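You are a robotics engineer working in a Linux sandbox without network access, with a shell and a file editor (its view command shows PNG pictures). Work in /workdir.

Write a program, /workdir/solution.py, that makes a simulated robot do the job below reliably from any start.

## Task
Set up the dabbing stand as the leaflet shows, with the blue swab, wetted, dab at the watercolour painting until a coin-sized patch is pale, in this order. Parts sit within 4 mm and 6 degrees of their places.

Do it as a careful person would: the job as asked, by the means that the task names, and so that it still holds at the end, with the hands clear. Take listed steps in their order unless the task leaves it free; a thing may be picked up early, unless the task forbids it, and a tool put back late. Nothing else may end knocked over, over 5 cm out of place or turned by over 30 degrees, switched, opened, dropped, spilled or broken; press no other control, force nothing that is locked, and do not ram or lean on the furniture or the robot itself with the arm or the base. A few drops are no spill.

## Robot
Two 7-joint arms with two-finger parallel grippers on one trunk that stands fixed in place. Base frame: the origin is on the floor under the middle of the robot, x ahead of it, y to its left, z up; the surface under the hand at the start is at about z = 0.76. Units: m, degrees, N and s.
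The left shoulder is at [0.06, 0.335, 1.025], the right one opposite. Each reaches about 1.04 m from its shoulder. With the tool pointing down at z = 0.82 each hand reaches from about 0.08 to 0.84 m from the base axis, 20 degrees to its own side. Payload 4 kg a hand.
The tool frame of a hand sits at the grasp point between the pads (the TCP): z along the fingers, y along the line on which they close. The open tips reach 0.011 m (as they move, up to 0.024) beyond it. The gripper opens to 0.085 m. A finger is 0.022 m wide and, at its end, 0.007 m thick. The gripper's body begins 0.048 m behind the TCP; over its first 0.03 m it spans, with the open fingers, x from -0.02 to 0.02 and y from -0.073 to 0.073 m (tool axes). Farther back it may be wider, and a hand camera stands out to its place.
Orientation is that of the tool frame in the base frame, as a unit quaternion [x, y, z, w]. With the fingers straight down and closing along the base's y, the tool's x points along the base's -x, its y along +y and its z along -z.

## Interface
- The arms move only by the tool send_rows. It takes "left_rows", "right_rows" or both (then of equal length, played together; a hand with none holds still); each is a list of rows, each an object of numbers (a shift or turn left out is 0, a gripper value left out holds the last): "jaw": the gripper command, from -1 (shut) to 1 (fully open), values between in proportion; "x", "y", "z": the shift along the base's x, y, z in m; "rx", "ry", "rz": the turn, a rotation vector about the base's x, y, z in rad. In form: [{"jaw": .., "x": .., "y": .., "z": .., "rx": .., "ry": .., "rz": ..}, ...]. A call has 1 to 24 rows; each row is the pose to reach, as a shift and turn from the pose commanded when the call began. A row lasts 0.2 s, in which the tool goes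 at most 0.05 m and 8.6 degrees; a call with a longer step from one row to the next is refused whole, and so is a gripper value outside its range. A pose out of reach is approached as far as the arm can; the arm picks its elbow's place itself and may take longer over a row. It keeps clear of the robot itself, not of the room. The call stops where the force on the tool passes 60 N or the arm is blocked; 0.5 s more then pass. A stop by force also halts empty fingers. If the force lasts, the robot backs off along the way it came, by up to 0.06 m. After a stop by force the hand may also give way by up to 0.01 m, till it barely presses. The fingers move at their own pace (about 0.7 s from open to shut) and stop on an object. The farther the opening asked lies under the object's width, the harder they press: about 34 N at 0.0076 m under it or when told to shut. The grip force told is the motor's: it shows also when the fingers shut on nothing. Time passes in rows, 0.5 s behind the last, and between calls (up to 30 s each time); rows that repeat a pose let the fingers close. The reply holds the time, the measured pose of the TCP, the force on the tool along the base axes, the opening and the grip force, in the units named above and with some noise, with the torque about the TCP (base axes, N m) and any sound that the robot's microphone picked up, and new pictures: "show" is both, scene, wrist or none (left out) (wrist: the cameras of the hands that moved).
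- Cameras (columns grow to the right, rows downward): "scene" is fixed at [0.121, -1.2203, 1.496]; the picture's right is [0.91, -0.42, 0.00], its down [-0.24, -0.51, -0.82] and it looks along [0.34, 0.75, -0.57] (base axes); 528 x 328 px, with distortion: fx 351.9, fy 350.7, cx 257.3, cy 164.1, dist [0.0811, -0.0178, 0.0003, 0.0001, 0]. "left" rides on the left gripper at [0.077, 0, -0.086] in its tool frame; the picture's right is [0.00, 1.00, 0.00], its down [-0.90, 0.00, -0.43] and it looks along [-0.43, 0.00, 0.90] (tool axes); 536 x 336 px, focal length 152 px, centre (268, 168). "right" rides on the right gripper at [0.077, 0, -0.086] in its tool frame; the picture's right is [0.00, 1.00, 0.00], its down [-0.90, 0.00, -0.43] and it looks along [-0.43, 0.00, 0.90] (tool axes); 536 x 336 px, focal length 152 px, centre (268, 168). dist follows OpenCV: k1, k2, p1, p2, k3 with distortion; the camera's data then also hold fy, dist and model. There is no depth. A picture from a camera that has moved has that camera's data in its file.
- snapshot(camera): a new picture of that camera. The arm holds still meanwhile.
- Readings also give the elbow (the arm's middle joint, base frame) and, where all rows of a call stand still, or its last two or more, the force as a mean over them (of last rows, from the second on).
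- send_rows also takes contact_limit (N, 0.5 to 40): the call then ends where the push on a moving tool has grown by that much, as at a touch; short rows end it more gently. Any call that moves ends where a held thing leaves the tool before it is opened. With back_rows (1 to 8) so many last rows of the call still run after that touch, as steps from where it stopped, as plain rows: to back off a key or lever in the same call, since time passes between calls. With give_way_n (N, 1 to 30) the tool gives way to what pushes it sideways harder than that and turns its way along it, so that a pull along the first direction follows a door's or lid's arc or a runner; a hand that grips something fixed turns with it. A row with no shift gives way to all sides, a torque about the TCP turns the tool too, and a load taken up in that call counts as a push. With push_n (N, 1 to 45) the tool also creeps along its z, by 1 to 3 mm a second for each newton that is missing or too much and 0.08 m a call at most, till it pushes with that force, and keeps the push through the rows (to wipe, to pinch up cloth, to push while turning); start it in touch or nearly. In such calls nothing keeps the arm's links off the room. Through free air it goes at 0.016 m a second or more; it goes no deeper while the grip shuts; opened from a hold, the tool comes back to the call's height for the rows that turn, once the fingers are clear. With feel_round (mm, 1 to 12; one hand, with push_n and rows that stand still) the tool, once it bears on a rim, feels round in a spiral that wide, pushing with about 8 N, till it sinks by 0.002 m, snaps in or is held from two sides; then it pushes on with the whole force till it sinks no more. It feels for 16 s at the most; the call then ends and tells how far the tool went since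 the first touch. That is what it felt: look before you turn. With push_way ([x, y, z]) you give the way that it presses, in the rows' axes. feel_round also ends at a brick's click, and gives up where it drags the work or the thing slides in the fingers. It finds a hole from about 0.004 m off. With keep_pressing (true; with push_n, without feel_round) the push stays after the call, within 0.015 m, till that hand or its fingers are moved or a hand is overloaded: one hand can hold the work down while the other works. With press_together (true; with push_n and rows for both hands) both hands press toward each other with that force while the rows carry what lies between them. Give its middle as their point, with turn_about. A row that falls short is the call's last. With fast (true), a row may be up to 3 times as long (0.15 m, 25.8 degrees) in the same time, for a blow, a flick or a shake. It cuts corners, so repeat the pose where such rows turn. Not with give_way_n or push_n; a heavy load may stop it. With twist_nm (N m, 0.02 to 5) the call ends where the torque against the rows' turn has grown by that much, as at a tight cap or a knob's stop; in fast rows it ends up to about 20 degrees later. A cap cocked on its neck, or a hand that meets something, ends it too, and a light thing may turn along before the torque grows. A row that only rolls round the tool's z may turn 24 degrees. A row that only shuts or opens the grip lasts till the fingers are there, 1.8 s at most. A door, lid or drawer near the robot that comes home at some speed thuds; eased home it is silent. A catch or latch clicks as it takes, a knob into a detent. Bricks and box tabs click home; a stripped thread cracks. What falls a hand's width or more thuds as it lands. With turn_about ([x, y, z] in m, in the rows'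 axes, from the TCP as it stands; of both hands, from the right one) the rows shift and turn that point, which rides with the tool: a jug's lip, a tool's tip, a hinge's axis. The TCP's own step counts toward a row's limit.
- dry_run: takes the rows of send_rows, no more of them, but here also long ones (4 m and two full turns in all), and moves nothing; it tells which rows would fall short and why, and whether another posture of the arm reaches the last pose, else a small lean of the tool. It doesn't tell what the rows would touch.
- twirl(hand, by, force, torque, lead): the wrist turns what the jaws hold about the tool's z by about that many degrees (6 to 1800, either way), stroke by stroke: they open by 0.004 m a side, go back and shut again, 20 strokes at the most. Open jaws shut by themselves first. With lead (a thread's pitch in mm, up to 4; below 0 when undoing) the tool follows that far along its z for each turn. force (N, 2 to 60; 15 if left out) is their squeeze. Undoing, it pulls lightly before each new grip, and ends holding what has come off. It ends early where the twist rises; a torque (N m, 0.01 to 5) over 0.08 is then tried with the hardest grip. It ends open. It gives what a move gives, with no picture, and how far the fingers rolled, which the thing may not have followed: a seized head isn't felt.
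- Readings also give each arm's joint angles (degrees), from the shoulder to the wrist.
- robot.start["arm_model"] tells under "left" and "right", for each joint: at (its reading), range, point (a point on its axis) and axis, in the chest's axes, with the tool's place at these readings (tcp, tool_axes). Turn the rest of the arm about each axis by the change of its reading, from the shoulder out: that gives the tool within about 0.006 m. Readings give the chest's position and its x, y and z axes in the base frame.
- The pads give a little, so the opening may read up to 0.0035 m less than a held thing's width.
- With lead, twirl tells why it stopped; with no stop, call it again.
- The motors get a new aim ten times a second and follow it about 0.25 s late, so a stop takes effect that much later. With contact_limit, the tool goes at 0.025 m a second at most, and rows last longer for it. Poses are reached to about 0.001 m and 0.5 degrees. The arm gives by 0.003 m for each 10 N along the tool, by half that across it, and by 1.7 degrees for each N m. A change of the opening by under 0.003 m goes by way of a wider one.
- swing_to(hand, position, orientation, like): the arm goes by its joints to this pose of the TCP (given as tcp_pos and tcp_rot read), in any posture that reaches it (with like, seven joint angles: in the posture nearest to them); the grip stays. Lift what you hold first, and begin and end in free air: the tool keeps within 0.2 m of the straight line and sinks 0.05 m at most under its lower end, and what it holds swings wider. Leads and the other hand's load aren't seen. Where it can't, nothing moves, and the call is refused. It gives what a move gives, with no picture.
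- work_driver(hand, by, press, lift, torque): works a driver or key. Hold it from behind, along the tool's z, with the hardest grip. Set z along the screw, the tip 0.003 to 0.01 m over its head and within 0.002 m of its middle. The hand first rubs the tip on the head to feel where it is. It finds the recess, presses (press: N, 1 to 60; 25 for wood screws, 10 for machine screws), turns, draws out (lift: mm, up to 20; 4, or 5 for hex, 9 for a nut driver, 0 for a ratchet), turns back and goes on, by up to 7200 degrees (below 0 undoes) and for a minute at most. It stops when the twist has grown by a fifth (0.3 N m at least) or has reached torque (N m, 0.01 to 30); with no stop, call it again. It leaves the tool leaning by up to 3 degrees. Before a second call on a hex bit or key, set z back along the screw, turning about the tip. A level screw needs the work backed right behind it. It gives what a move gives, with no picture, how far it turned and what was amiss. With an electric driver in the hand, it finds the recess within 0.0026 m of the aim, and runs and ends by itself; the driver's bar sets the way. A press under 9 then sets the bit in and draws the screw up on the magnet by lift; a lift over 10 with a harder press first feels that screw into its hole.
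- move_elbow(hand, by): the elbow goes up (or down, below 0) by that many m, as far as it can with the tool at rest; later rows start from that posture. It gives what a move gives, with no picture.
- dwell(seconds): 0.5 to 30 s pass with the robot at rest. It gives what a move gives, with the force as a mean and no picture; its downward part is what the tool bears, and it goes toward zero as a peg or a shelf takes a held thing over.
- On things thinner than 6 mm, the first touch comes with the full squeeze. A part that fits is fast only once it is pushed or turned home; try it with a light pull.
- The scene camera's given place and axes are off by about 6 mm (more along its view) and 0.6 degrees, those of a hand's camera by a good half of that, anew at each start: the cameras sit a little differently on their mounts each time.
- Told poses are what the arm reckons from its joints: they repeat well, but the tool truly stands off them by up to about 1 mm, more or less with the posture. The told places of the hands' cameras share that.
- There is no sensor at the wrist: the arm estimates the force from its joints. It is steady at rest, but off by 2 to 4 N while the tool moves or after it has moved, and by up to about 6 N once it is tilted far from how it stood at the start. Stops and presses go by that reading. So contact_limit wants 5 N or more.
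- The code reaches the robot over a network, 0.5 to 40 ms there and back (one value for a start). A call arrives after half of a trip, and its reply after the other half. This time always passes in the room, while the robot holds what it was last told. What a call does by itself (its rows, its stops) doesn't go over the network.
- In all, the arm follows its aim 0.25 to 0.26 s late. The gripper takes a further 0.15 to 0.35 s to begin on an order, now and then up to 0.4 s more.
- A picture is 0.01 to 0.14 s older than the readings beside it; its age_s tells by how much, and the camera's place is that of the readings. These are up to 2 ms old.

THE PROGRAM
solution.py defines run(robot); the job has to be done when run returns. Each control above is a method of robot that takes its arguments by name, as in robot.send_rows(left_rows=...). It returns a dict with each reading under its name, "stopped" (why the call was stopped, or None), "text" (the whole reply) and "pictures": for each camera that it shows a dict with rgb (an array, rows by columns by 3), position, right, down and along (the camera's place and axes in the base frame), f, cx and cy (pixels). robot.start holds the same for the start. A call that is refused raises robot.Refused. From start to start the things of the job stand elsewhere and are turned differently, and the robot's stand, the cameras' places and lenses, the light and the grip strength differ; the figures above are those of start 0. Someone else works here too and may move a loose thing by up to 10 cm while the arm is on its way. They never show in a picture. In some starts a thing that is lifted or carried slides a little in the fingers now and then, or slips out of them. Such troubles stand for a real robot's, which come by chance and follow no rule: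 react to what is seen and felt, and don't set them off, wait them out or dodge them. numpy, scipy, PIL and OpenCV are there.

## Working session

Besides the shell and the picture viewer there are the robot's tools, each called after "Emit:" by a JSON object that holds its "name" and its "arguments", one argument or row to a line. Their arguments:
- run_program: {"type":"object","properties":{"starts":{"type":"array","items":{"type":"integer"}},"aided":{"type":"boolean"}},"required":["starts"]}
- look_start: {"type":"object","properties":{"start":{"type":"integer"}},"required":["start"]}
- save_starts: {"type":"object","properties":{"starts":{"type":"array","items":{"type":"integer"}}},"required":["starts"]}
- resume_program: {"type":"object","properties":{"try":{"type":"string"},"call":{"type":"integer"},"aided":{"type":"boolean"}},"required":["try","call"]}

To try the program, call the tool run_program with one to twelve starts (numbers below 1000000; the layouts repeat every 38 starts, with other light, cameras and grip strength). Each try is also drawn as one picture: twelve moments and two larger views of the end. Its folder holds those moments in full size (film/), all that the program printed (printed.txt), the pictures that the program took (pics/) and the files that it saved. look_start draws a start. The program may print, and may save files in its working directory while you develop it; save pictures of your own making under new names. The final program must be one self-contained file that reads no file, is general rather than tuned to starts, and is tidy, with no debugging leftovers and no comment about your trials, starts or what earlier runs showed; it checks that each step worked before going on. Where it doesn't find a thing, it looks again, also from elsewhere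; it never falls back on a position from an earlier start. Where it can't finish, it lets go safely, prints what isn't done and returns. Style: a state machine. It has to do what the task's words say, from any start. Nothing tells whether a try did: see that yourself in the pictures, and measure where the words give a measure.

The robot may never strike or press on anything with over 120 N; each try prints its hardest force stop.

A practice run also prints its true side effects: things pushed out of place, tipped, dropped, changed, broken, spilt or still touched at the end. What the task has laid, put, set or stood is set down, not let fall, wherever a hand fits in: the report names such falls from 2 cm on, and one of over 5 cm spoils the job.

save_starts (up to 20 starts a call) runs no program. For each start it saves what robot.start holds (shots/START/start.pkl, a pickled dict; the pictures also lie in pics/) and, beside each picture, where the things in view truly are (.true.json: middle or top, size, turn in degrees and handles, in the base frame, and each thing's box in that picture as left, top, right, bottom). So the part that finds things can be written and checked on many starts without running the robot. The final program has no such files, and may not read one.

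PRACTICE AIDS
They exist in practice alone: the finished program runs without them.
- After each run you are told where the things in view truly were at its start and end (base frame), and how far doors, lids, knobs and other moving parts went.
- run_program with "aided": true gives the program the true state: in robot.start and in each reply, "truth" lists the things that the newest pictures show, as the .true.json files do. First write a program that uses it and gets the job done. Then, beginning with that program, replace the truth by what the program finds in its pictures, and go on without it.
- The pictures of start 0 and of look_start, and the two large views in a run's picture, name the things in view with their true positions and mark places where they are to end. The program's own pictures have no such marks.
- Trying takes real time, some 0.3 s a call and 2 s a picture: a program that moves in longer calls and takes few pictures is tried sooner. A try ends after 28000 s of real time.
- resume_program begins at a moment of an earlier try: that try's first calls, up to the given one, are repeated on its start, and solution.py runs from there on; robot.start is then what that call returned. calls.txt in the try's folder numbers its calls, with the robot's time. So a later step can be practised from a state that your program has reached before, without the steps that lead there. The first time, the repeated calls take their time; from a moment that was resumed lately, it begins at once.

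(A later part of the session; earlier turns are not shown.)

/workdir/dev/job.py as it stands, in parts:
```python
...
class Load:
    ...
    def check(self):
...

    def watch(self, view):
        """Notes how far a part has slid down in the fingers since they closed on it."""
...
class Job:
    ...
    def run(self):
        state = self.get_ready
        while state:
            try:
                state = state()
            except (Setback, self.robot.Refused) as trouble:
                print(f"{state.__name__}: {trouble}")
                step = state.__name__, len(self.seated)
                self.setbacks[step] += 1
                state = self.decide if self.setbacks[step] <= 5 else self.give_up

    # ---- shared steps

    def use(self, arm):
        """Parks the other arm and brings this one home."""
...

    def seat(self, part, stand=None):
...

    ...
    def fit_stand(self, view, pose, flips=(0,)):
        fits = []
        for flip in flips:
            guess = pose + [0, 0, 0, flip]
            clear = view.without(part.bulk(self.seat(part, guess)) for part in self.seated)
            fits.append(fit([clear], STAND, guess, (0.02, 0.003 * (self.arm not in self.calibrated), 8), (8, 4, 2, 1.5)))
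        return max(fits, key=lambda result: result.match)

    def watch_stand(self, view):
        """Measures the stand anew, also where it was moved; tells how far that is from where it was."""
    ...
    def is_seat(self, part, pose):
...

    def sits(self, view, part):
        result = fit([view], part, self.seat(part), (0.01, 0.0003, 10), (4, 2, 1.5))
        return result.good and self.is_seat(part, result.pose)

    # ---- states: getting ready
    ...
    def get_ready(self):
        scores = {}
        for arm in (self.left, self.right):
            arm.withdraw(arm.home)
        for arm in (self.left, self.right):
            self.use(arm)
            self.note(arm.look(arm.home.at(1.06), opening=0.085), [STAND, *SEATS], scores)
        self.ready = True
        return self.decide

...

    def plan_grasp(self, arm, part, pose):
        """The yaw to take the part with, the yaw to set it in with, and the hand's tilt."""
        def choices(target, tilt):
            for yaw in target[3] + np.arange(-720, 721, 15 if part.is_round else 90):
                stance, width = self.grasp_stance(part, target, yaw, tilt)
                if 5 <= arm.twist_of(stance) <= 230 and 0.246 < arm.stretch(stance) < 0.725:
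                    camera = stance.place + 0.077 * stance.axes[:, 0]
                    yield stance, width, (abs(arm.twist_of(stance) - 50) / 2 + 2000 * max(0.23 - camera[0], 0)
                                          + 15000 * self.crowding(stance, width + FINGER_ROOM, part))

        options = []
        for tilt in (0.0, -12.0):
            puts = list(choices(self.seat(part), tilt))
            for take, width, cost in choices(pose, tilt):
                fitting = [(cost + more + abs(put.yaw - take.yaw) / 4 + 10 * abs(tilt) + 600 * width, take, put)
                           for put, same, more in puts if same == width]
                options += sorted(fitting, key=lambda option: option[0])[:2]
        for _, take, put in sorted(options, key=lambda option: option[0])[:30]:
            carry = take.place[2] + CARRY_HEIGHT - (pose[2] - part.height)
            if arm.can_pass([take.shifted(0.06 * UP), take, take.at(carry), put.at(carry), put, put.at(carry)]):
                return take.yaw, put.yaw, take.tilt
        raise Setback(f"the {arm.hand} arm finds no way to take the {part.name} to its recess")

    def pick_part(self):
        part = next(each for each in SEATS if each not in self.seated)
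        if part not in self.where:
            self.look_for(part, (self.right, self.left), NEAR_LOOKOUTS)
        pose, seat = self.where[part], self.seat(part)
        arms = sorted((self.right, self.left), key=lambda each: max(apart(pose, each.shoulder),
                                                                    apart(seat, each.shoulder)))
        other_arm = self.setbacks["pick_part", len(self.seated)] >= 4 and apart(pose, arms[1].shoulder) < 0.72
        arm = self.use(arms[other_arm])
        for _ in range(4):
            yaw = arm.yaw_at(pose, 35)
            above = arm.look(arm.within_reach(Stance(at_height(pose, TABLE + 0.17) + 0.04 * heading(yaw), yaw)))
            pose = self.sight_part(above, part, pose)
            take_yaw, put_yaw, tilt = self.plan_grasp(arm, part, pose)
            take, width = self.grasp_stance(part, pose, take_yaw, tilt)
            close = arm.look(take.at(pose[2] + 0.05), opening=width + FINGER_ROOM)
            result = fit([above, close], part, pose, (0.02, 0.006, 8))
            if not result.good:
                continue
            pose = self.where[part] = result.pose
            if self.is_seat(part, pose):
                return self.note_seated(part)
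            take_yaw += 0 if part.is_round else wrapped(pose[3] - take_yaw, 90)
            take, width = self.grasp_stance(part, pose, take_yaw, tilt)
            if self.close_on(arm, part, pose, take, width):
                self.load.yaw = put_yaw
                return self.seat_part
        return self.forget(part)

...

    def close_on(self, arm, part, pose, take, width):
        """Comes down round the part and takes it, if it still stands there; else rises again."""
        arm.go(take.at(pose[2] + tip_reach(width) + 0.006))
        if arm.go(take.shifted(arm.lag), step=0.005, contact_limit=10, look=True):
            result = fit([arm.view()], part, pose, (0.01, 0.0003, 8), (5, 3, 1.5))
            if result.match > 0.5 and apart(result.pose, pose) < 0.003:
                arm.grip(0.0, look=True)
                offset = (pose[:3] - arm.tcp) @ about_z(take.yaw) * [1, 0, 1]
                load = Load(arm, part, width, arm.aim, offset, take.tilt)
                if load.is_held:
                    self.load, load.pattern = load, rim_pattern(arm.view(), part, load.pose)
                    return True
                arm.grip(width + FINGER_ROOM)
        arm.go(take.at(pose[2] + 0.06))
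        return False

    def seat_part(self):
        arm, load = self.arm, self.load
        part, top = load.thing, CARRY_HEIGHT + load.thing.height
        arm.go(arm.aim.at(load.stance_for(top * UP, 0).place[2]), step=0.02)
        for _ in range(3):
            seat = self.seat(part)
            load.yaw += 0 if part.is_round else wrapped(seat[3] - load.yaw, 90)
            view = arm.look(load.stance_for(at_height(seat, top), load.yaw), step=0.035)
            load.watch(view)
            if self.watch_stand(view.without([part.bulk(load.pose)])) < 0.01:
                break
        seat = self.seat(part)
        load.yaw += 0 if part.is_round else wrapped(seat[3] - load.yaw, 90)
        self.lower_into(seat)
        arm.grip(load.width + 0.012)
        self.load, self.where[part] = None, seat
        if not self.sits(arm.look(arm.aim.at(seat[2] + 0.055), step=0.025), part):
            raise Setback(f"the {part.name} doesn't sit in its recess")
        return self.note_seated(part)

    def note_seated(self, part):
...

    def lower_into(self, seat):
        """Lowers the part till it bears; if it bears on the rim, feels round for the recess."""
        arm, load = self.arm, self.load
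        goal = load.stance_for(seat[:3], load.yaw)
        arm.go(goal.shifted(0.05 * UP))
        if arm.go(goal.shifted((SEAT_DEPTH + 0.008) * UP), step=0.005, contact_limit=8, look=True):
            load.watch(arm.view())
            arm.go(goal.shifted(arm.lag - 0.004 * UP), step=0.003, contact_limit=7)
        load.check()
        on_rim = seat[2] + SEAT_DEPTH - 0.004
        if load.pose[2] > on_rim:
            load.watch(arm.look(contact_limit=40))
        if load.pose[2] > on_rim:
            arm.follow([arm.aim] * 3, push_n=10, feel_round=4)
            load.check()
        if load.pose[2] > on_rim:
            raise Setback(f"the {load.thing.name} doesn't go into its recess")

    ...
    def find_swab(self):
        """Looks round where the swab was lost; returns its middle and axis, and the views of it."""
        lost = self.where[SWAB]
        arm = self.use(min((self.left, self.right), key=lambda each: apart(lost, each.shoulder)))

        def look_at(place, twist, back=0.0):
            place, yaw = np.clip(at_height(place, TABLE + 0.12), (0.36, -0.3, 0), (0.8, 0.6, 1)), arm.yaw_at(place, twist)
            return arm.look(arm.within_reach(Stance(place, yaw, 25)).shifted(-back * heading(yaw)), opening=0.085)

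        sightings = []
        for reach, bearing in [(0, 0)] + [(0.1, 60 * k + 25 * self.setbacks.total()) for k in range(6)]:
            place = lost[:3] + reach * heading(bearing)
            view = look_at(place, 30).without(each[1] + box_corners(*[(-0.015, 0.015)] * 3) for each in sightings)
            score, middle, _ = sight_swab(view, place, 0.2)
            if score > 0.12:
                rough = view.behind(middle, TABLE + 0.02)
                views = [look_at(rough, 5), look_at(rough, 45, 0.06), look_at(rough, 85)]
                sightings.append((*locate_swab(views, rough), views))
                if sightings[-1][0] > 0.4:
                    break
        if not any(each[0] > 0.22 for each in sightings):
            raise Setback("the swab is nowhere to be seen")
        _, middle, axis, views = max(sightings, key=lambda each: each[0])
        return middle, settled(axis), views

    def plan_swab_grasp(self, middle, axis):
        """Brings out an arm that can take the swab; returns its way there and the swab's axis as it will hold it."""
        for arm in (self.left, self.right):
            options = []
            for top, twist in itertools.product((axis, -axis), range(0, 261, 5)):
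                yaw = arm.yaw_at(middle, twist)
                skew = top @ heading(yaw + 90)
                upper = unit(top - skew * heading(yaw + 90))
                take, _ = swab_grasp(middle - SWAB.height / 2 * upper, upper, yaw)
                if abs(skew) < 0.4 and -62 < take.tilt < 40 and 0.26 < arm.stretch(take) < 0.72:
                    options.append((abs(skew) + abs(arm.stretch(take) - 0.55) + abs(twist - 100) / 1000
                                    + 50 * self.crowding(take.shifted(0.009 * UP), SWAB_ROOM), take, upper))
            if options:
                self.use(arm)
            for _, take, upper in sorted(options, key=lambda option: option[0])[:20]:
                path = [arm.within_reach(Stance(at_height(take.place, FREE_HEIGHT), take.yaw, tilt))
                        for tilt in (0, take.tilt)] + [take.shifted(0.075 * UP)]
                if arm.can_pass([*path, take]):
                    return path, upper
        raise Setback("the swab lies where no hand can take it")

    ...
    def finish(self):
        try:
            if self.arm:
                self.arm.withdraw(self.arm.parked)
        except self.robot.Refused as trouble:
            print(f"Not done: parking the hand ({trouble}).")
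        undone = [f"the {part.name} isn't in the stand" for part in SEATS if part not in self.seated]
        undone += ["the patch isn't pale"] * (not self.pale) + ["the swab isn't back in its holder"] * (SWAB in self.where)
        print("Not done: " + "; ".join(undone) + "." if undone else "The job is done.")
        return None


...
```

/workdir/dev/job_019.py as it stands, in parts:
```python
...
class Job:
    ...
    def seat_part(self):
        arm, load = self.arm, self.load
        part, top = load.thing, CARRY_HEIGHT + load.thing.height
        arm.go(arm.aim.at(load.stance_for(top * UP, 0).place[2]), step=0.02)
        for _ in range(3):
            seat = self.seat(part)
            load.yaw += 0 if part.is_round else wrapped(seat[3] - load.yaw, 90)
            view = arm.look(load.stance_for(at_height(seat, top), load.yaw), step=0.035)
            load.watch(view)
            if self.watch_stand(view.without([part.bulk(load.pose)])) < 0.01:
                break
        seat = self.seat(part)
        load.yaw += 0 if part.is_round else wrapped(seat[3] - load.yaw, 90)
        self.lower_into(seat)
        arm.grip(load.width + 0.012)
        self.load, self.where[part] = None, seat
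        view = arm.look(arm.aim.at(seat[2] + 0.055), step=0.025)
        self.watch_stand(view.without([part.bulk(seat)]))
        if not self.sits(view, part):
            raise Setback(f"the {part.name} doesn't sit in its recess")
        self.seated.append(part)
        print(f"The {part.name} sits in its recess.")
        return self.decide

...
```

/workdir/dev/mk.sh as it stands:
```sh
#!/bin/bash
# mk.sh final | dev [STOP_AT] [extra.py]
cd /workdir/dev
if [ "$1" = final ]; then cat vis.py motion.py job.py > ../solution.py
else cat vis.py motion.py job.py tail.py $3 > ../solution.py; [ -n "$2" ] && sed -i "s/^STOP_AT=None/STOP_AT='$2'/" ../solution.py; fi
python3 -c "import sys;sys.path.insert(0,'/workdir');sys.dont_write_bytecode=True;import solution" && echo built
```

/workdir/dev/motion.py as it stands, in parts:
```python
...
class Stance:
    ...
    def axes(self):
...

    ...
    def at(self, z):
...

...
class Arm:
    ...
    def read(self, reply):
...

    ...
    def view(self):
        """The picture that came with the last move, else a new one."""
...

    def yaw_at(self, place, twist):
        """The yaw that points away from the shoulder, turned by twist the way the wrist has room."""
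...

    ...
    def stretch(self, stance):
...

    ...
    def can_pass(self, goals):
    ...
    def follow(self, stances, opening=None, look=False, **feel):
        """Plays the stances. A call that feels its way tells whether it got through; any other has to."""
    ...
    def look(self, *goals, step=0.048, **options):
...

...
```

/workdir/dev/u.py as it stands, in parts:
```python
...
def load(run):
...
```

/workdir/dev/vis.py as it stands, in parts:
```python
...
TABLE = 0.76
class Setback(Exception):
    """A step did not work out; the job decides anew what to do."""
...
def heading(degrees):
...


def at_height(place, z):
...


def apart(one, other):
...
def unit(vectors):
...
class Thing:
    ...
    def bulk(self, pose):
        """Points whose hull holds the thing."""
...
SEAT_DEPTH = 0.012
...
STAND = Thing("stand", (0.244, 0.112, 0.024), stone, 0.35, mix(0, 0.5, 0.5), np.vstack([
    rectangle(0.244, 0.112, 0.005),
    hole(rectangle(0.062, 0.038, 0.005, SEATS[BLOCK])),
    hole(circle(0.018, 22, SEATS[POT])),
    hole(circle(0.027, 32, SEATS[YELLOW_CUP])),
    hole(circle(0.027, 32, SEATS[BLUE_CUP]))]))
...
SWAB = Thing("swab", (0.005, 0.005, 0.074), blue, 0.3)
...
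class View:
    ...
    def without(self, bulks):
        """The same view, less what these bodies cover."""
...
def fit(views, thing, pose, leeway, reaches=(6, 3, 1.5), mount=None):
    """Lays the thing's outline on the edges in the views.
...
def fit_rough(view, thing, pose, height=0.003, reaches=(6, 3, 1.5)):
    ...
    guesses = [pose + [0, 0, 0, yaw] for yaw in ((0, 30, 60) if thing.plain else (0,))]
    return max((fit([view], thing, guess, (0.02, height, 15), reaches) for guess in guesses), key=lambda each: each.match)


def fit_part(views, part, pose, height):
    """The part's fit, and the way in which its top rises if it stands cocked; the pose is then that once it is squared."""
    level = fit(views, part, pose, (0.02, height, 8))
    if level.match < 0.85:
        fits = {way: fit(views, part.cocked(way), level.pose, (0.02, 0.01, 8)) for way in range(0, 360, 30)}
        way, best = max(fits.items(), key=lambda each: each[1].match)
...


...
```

```bash
cd /workdir/dev; cat t34.py; echo ------; cat t33.py; echo -----; cat ds.py; cat x3.py
```

```text
from ds import *
from multiprocessing import Pool
def work(run):
    S=mod(); R=rec(run); out=[]; pics={c:o for t,o,c in R['log']}
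    F=R['fits']; n=0
    for k,(c,fn,name,nv,pose,m,v) in enumerate(F):
        if fn!='sits': continue
        part=[p for p in S.SEATS if p.name==name][0]
        h=list(pics[c]['pictures'])[-1]; V=S.View(pics[c],h,R['mount'][h])
        T=tr(pics[c],NM[name]); St=tr(pics[c],'stand')
        if not St or not T: continue
        seat=np.r_[S.placed(np.r_[S.SEATS[part],part.height-0.012],tpose(St)),St['yaw']]
        r,rise=S.fit_part([V],part,seat,0.0003); n+=1
        d=S.apart(r.pose,seat)*1000
        if rise.any() or r.match<0.8 or d>2.5: out.append(f"{run} {c} {R['calls'][c][1][-18:]} {name} old m{m:.2f} new m{r.match:.2f} rise {rise.round(1)} tilt {T['tilt']} d{d:.1f}")
    return out+[f'{run} n={n}']
if __name__=='__main__':
    with Pool(2) as p: print('\n'.join(sum(p.map(work,runs('017')+runs('019')+runs('023')),[])))
------
from ds import *
from multiprocessing import Pool
def work(run):
    S=mod(); R=rec(run); out=[]; pics={c:o for t,o,c in R['log']}
    F=R['fits']
    for k,(c,fn,name,nv,pose,m,v) in enumerate(F):
        if fn!='pick_part' or nv!=2: continue
        part=[p for p in S.SEATS if p.name==name][0]
        c0,_,_,_,p0,_,_=[f for f in F[:k] if f[2]==name][-1]
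        h=list(pics[c]['pictures'])[-1]; Vs=[S.View(pics[x],h,R['mount'][h]) for x in(c0,c)]
        T=tr(pics[c],NM[name]); r,way=S.fit_part(Vs,part,p0)
        if way is not None or r.match<0.85:
            s=f"{run} {c} {name} old m{m:.2f} new m{r.match:.2f} way {way} tilt {T['tilt']} err {((r.pose[:3]-tpose(T)[:3])*1000).round(1)}"
            nxt=[f for f in F[k:k+2] if f[1]=='close_on']
            if nxt and way is not None:
                q=S.fit([S.View(pics[nxt[0][0]],h,R['mount'][h])],part.cocked(way),r.pose,(0.01,0.0003,8),(5,3,1.5)); s+=f' close m{q.match:.2f} d{S.apart(q.pose,r.pose)*1000:.1f}'
            out.append(s)
    return out
if __name__=='__main__':
    with Pool(2) as p: print('\n'.join(sum(p.map(work,runs('019')+runs('023')),[])))
-----
import sys; sys.path.insert(0,'/workdir/dev')
from r import *
import importlib.util
def mod(files=('vis.py','motion.py','job.py')):
    import types
    m=types.ModuleType('sol'); sys.modules['sol']=m
    exec(compile(''.join(open('/workdir/dev/'+f).read() for f in files),'sol','exec'),m.__dict__); return m
def runs(pat='01[6-9]'): return sorted(p.split('/')[-2] for p in glob.glob(f'/workdir/runs/{pat}*/rec.pkl'))
def tpose(t): return np.r_[t['centre'][:2],t['foot_top_z'][1],t.get('yaw',0)]
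def crop(V,P,half=40,s=4):
    u,v=V.project(np.array([P[:3]]))[0]; im=V.rgb*255
    M=np.float32([[s,0,-s*(u-half)],[0,s,-s*(v-half)]])
    return cv2.warpAffine(im,M,(2*half*s,2*half*s),flags=cv2.INTER_CUBIC)

def run(robot):
    global REC
    REC=r=Rec(robot); j=Job(r)
    def T(n):
        for _,o,_ in r.log[::-1]:
            for t in o.get('truth') or []:
                if t['name']==n: return t
    def sw(tag):
        j.arm.look(contact_limit=40); t=T('blue swab'); print(tag,len(r.calls),j.arm.hand[0],t['centre'],t['tilt'],'w',j.arm.opening,j.load and j.load.offset.round(4))
    rng=np.random.default_rng(int(abs(robot.start['left_tcp_pos'][0])*1e4))
    def settle():
        for n in range(9):
            j.seated=list(SEATS); j.stand_checked=True; st=j.decide(); j.seated=[]
            if st.__name__=='wet_swab': return True
            try: st(); sw('  '+st.__name__)
            except (Setback,robot.Refused) as e: print('  !',st.__name__,len(r.calls),e); j.setbacks['x']+=1
            if j.setbacks['x']>=3: return False
    try:
        j.get_ready(); j.calibrate(); j.calibrate(); j.choose_patch(); j.take_swab()
        H=np.array(T('stone swab holder')['centre']); P=np.array(T('watercolour painting')['centre'])
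        spots=[H+[-0.09,-0.02,0],P+[0,0.04,0],(H+P)/2+[-0.04,0,0],P+[-0.11,0.05,0]]
        for k in rng.permutation(4)[:2]:
            a=j.left; j.carry_swab(spots[k],0.8); a.go(a.within_reach(Stance(a.aim.place,a.aim.yaw+rng.uniform(0,60),rng.uniform(15,25))))
            a.grip(0.03); j.decide(); sw(f'dropped {k}'); j.setbacks.clear()
            if not settle(): break
    finally: pickle.dump({'log':r.log,'calls':r.calls,'fits':FITS,'mount':{a.hand:a.mount for a in(j.left,j.right)},'patch':j.patch},open('rec.pkl','wb'))
```

```bash
cd /workdir/dev; cp job.py job_023.py; cp vis.py vis_023.py; python3 - <<'E'
def sub(path, pairs):
    s=open(path).read()
    for a,b in pairs:
        assert s.count(a)==1,(s.count(a),a)
        s=s.replace(a,b)
    open(path,'w').write(s)
sub('vis.py',[
('''    return max((fit([view], thing, guess, (0.02, height, 15), reaches) for guess in guesses), key=lambda each: each.match)
''','''    fits = [fit([view], thing, guess, (0.02, height, 15), reaches) for guess in guesses]
    return max(fits, key=lambda each: each.match)
'''),
('''    """The part's fit, and the way in which its top rises if it stands cocked; the pose is then that once it is squared."""
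''','''    """The part's fit and, if it stands cocked, the way in which its top rises; the pose is then the squared one."""
'''),
('if level.match < 0.85:','if level.match < 0.75:'),
])
sub('job.py',[
('''        state = self.get_ready
        while state:
            try:
''','''        state, visits = self.get_ready, Counter()
        while state:
            visits[state.__name__] += 1
            if state != self.decide and visits[state.__name__] > 30:
                state = self.give_up
            try:
'''),
('''            fits.append(fit([clear], STAND, guess, (0.02, 0.003 * (self.arm not in self.calibrated), 8), (8, 4, 2, 1.5)))
''','''            height = 0 if self.arm in self.calibrated else 0.003
            fits.append(fit([clear], STAND, guess, (0.02, height, 8), (8, 4, 2, 1.5)))
'''),
('''        result = fit([view], part, self.seat(part), (0.01, 0.0003, 10), (4, 2, 1.5))
        return result.good and self.is_seat(part, result.pose)
''','''        result, rise = fit_part([view], part, self.seat(part), 0.0003)
        return result.good and not rise.any() and self.is_seat(part, result.pose)
'''),
('''    def plan_grasp(self, arm, part, pose):
        """The yaw to take the part with, the yaw to set it in with, and the hand's tilt."""
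''','''    def plan_grasp(self, arm, part, pose, rise):
        """The yaw to take the part with, the yaw to set it in with, and the hand's tilt.

        On a cocked part the fingers close along the way it rises, which squares it.
        """
'''),
('''            for take, width, cost in choices(pose, tilt):
                fitting = [(cost + more + abs(put.yaw - take.yaw) / 4 + 10 * abs(tilt) + 600 * width, take, put)
                           for put, same, more in puts if same == width]
''','''            for take, width, cost in choices(pose, tilt):
                cost += 10 * abs(tilt) + 600 * width + 300 * abs(rise @ heading(take.yaw))
                fitting = [(cost + more + abs(put.yaw - take.yaw) / 4, take, put)
                           for put, same, more in puts if same == width]
'''),
('''        arm = self.use(arms[other_arm])
        for _ in range(4):
''','''        arm, rise = self.use(arms[other_arm]), np.zeros(3)
        for _ in range(4):
'''),
('''self.plan_grasp(arm, part, pose)
''','''self.plan_grasp(arm, part, pose, rise)
'''),
('''            result = fit([above, close], part, pose, (0.02, 0.006, 8))
            if not result.good:
                continue
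            pose = self.where[part] = result.pose
            if self.is_seat(part, pose):
                return self.note_seated(part)
''','''            seemed_level = not rise.any()
            result, rise = fit_part([above, close], part, pose, 0.006)
            level = not rise.any()
            if not result.good or (seemed_level and not level):
                continue
            pose = self.where[part] = result.pose
            if level and self.is_seat(part, pose):
                return self.note_seated(part)
'''),
('''            if self.close_on(arm, part, pose, take, width):
''','''            if self.close_on(part, pose, level, take, width):
'''),
('''    def close_on(self, arm, part, pose, take, width):
        """Comes down round the part and takes it, if it still stands there; else rises again."""
''','''    def close_on(self, part, pose, level, take, width):
        """Comes down round the part and takes it, if it still stands there; else rises again."""
        arm = self.arm
'''),
('''            if result.match > 0.5 and apart(result.pose, pose) < 0.003:
''','''            if not level or (result.match > 0.5 and apart(result.pose, pose) < 0.003):
'''),
('''        if not self.sits(arm.look(arm.aim.at(seat[2] + 0.055), step=0.025), part):
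            raise Setback(f"the {part.name} doesn't sit in its recess")
''','''        view = arm.look(arm.aim.at(seat[2] + 0.055), step=0.025)
        if not self.sits(view, part):
            self.watch_stand(view.without([part.bulk(seat)]))
            if not self.sits(view, part):
                raise Setback(f"the {part.name} doesn't sit in its recess")
'''),
('''        """Lowers the part till it bears; if it bears on the rim, feels round for the recess."""
''','''        """Lowers the part till it bears; if it bears too high, feels round for the recess."""
'''),
('''        on_rim = seat[2] + SEAT_DEPTH - 0.004
        if load.pose[2] > on_rim:
            load.watch(arm.look(contact_limit=40))
        if load.pose[2] > on_rim:
            arm.follow([arm.aim] * 3, push_n=10, feel_round=4)
            load.check()
        if load.pose[2] > on_rim:
''','''        too_high, on_rim = seat[2] + 0.0035, seat[2] + SEAT_DEPTH - 0.004
        if load.pose[2] > too_high:
            load.watch(arm.look(contact_limit=40))
        if load.pose[2] > too_high:
            arm.follow([arm.aim] * 3, push_n=10, feel_round=4)
            load.check()
        if load.pose[2] > on_rim:
'''),
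('''            place, yaw = np.clip(at_height(place, TABLE + 0.12), (0.36, -0.3, 0), (0.8, 0.6, 1)), arm.yaw_at(place, twist)
''','''            yaw = arm.yaw_at(place, twist)
            place = np.clip(at_height(place, TABLE + 0.12), (0.36, -0.3, 0), (0.8, 0.6, 1))
'''),
('''        sightings = []
        for reach, bearing in [(0, 0)] + [(0.1, 60 * k + 25 * self.setbacks.total()) for k in range(6)]:
''','''        sightings, failures = [], self.failures(self.recover_swab)
        for reach, bearing in [(0, 0)] + [(0.1 + 0.1 * (failures % 3), 60 * k + 25 * failures) for k in range(6)]:
'''),
('''        for arm in (self.left, self.right):
            options = []
            for top, twist in''','''        failures = self.failures(self.recover_swab)
        for arm in (self.right, self.left) if failures % 3 == 2 else (self.left, self.right):
            options = []
            for top, twist in'''),
('''                if abs(skew) < 0.4 and -62 < take.tilt < 40 and 0.26 < arm.stretch(take) < 0.72:
                    options.append((abs(skew) + abs(arm.stretch(take) - 0.55) + abs(twist - 100) / 1000
                                    + 50''','''                folded = max(-0.55 - take.axes[:, 2] @ unit(take.wrist - arm.shoulder), 0)
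                if abs(skew) < 0.4 and -62 < take.tilt < 40 and 0.26 < arm.stretch(take) < 0.72 and not folded:
                    options.append((abs(skew) + abs(arm.stretch(take) - 0.55) + abs(twist - 100) / 1000
                                    + 50'''),
('''                if arm.can_pass([*path, take]):
''','''                if arm.can_pass([*path, take, replace(take, tilt=take.tilt - 5)]):
'''),
('''        other_arm = self.setbacks["pick_part", len(self.seated)] >= 4 and apart''','''        other_arm = self.failures(self.pick_part) >= 4 and apart'''),
('''                step = state.__name__, len(self.seated)
                self.setbacks[step] += 1
                state = self.decide if self.setbacks[step] <= 5 else self.give_up

    # ---- shared steps
''','''                self.setbacks[state.__name__, len(self.seated)] += 1
                state = self.decide if self.failures(state) <= 5 else self.give_up

    # ---- shared steps

    def failures(self, state):
        """How often this state has failed at the present stage of the job."""
        return self.setbacks[state.__name__, len(self.seated)]
'''),
('''        undone += ["the patch isn't pale"] * (not self.pale) + ["the swab isn't back in its holder"] * (SWAB in self.where)
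''','''        if not self.pale:
            undone.append("no pale patch of a coin's size has been seen")
        if SWAB in self.where:
            undone.append("the swab isn't back in its holder")
'''),
])
sub('job.py',[('''                folded = max(-0.55 - take.axes[:, 2] @ unit(take.wrist - arm.shoulder), 0)
''','''                folded = take.axes[:, 2] @ unit(take.wrist - arm.shoulder) < -0.55
''')])
E
./mk.sh final; awk 'length>120{print FILENAME": "FNR": "length}' vis.py motion.py job.py; timeout 550 python3 t34.py
```

```text
built
017_start2 n=8
017_start3 n=8
017_start4 98 ode/seat_part/look blue cup old m0.79 new m0.79 rise [0. 0. 0.] tilt 0 d0.8
017_start4 103 e/check_stand/look pink block old m0.81 new m0.80 rise [0. 0. 0.] tilt 0 d1.0
017_start4 n=8
017_start6 n=12
019_start10 219 e/check_stand/look pink block old m0.78 new m0.80 rise [0. 0. 0.] tilt 0 d0.9
019_start10 n=20
019_start11 n=2
019_start12 n=16
019_start13 276 e/check_stand/look yellow cup old m1.00 new m1.00 rise [0. 0. 0.] tilt 0 d2.7
019_start13 276 e/check_stand/look blue cup old m0.77 new m0.79 rise [0. 0. 0.] tilt 0 d2.1
019_start13 277 e/check_stand/look yellow cup old m1.00 new m1.00 rise [0. 0. 0.] tilt 0 d2.8
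019_start13 n=16
019_start15 108 e/check_stand/look blue cup old m0.79 new m0.77 rise [0. 0. 0.] tilt 0 d2.0
019_start15 n=8
019_start16 n=12
019_start3 n=9
019_start7 n=12
023_start10 101 e/check_stand/look pink block old m0.81 new m0.77 rise [0. 0. 0.] tilt 0 d3.2
023_start10 n=8
023_start13 78 ode/seat_part/look yellow cup old m0.68 new m1.00 rise [-1.  0.  0.] tilt 9 d3.2
023_start13 n=3
023_start15 304 e/check_stand/look blue cup old m0.80 new m0.77 rise [0. 0. 0.] tilt 0 d1.9
023_start15 n=12
023_start16 301 e/check_stand/look blue cup old m0.79 new m0.75 rise [0. 0. 0.] tilt 0 d2.0
023_start16 n=12
023_start21 n=13
023_start3 n=12
```

```bash
cd /workdir/dev; ./mk.sh dev ""
```

```text
built
```

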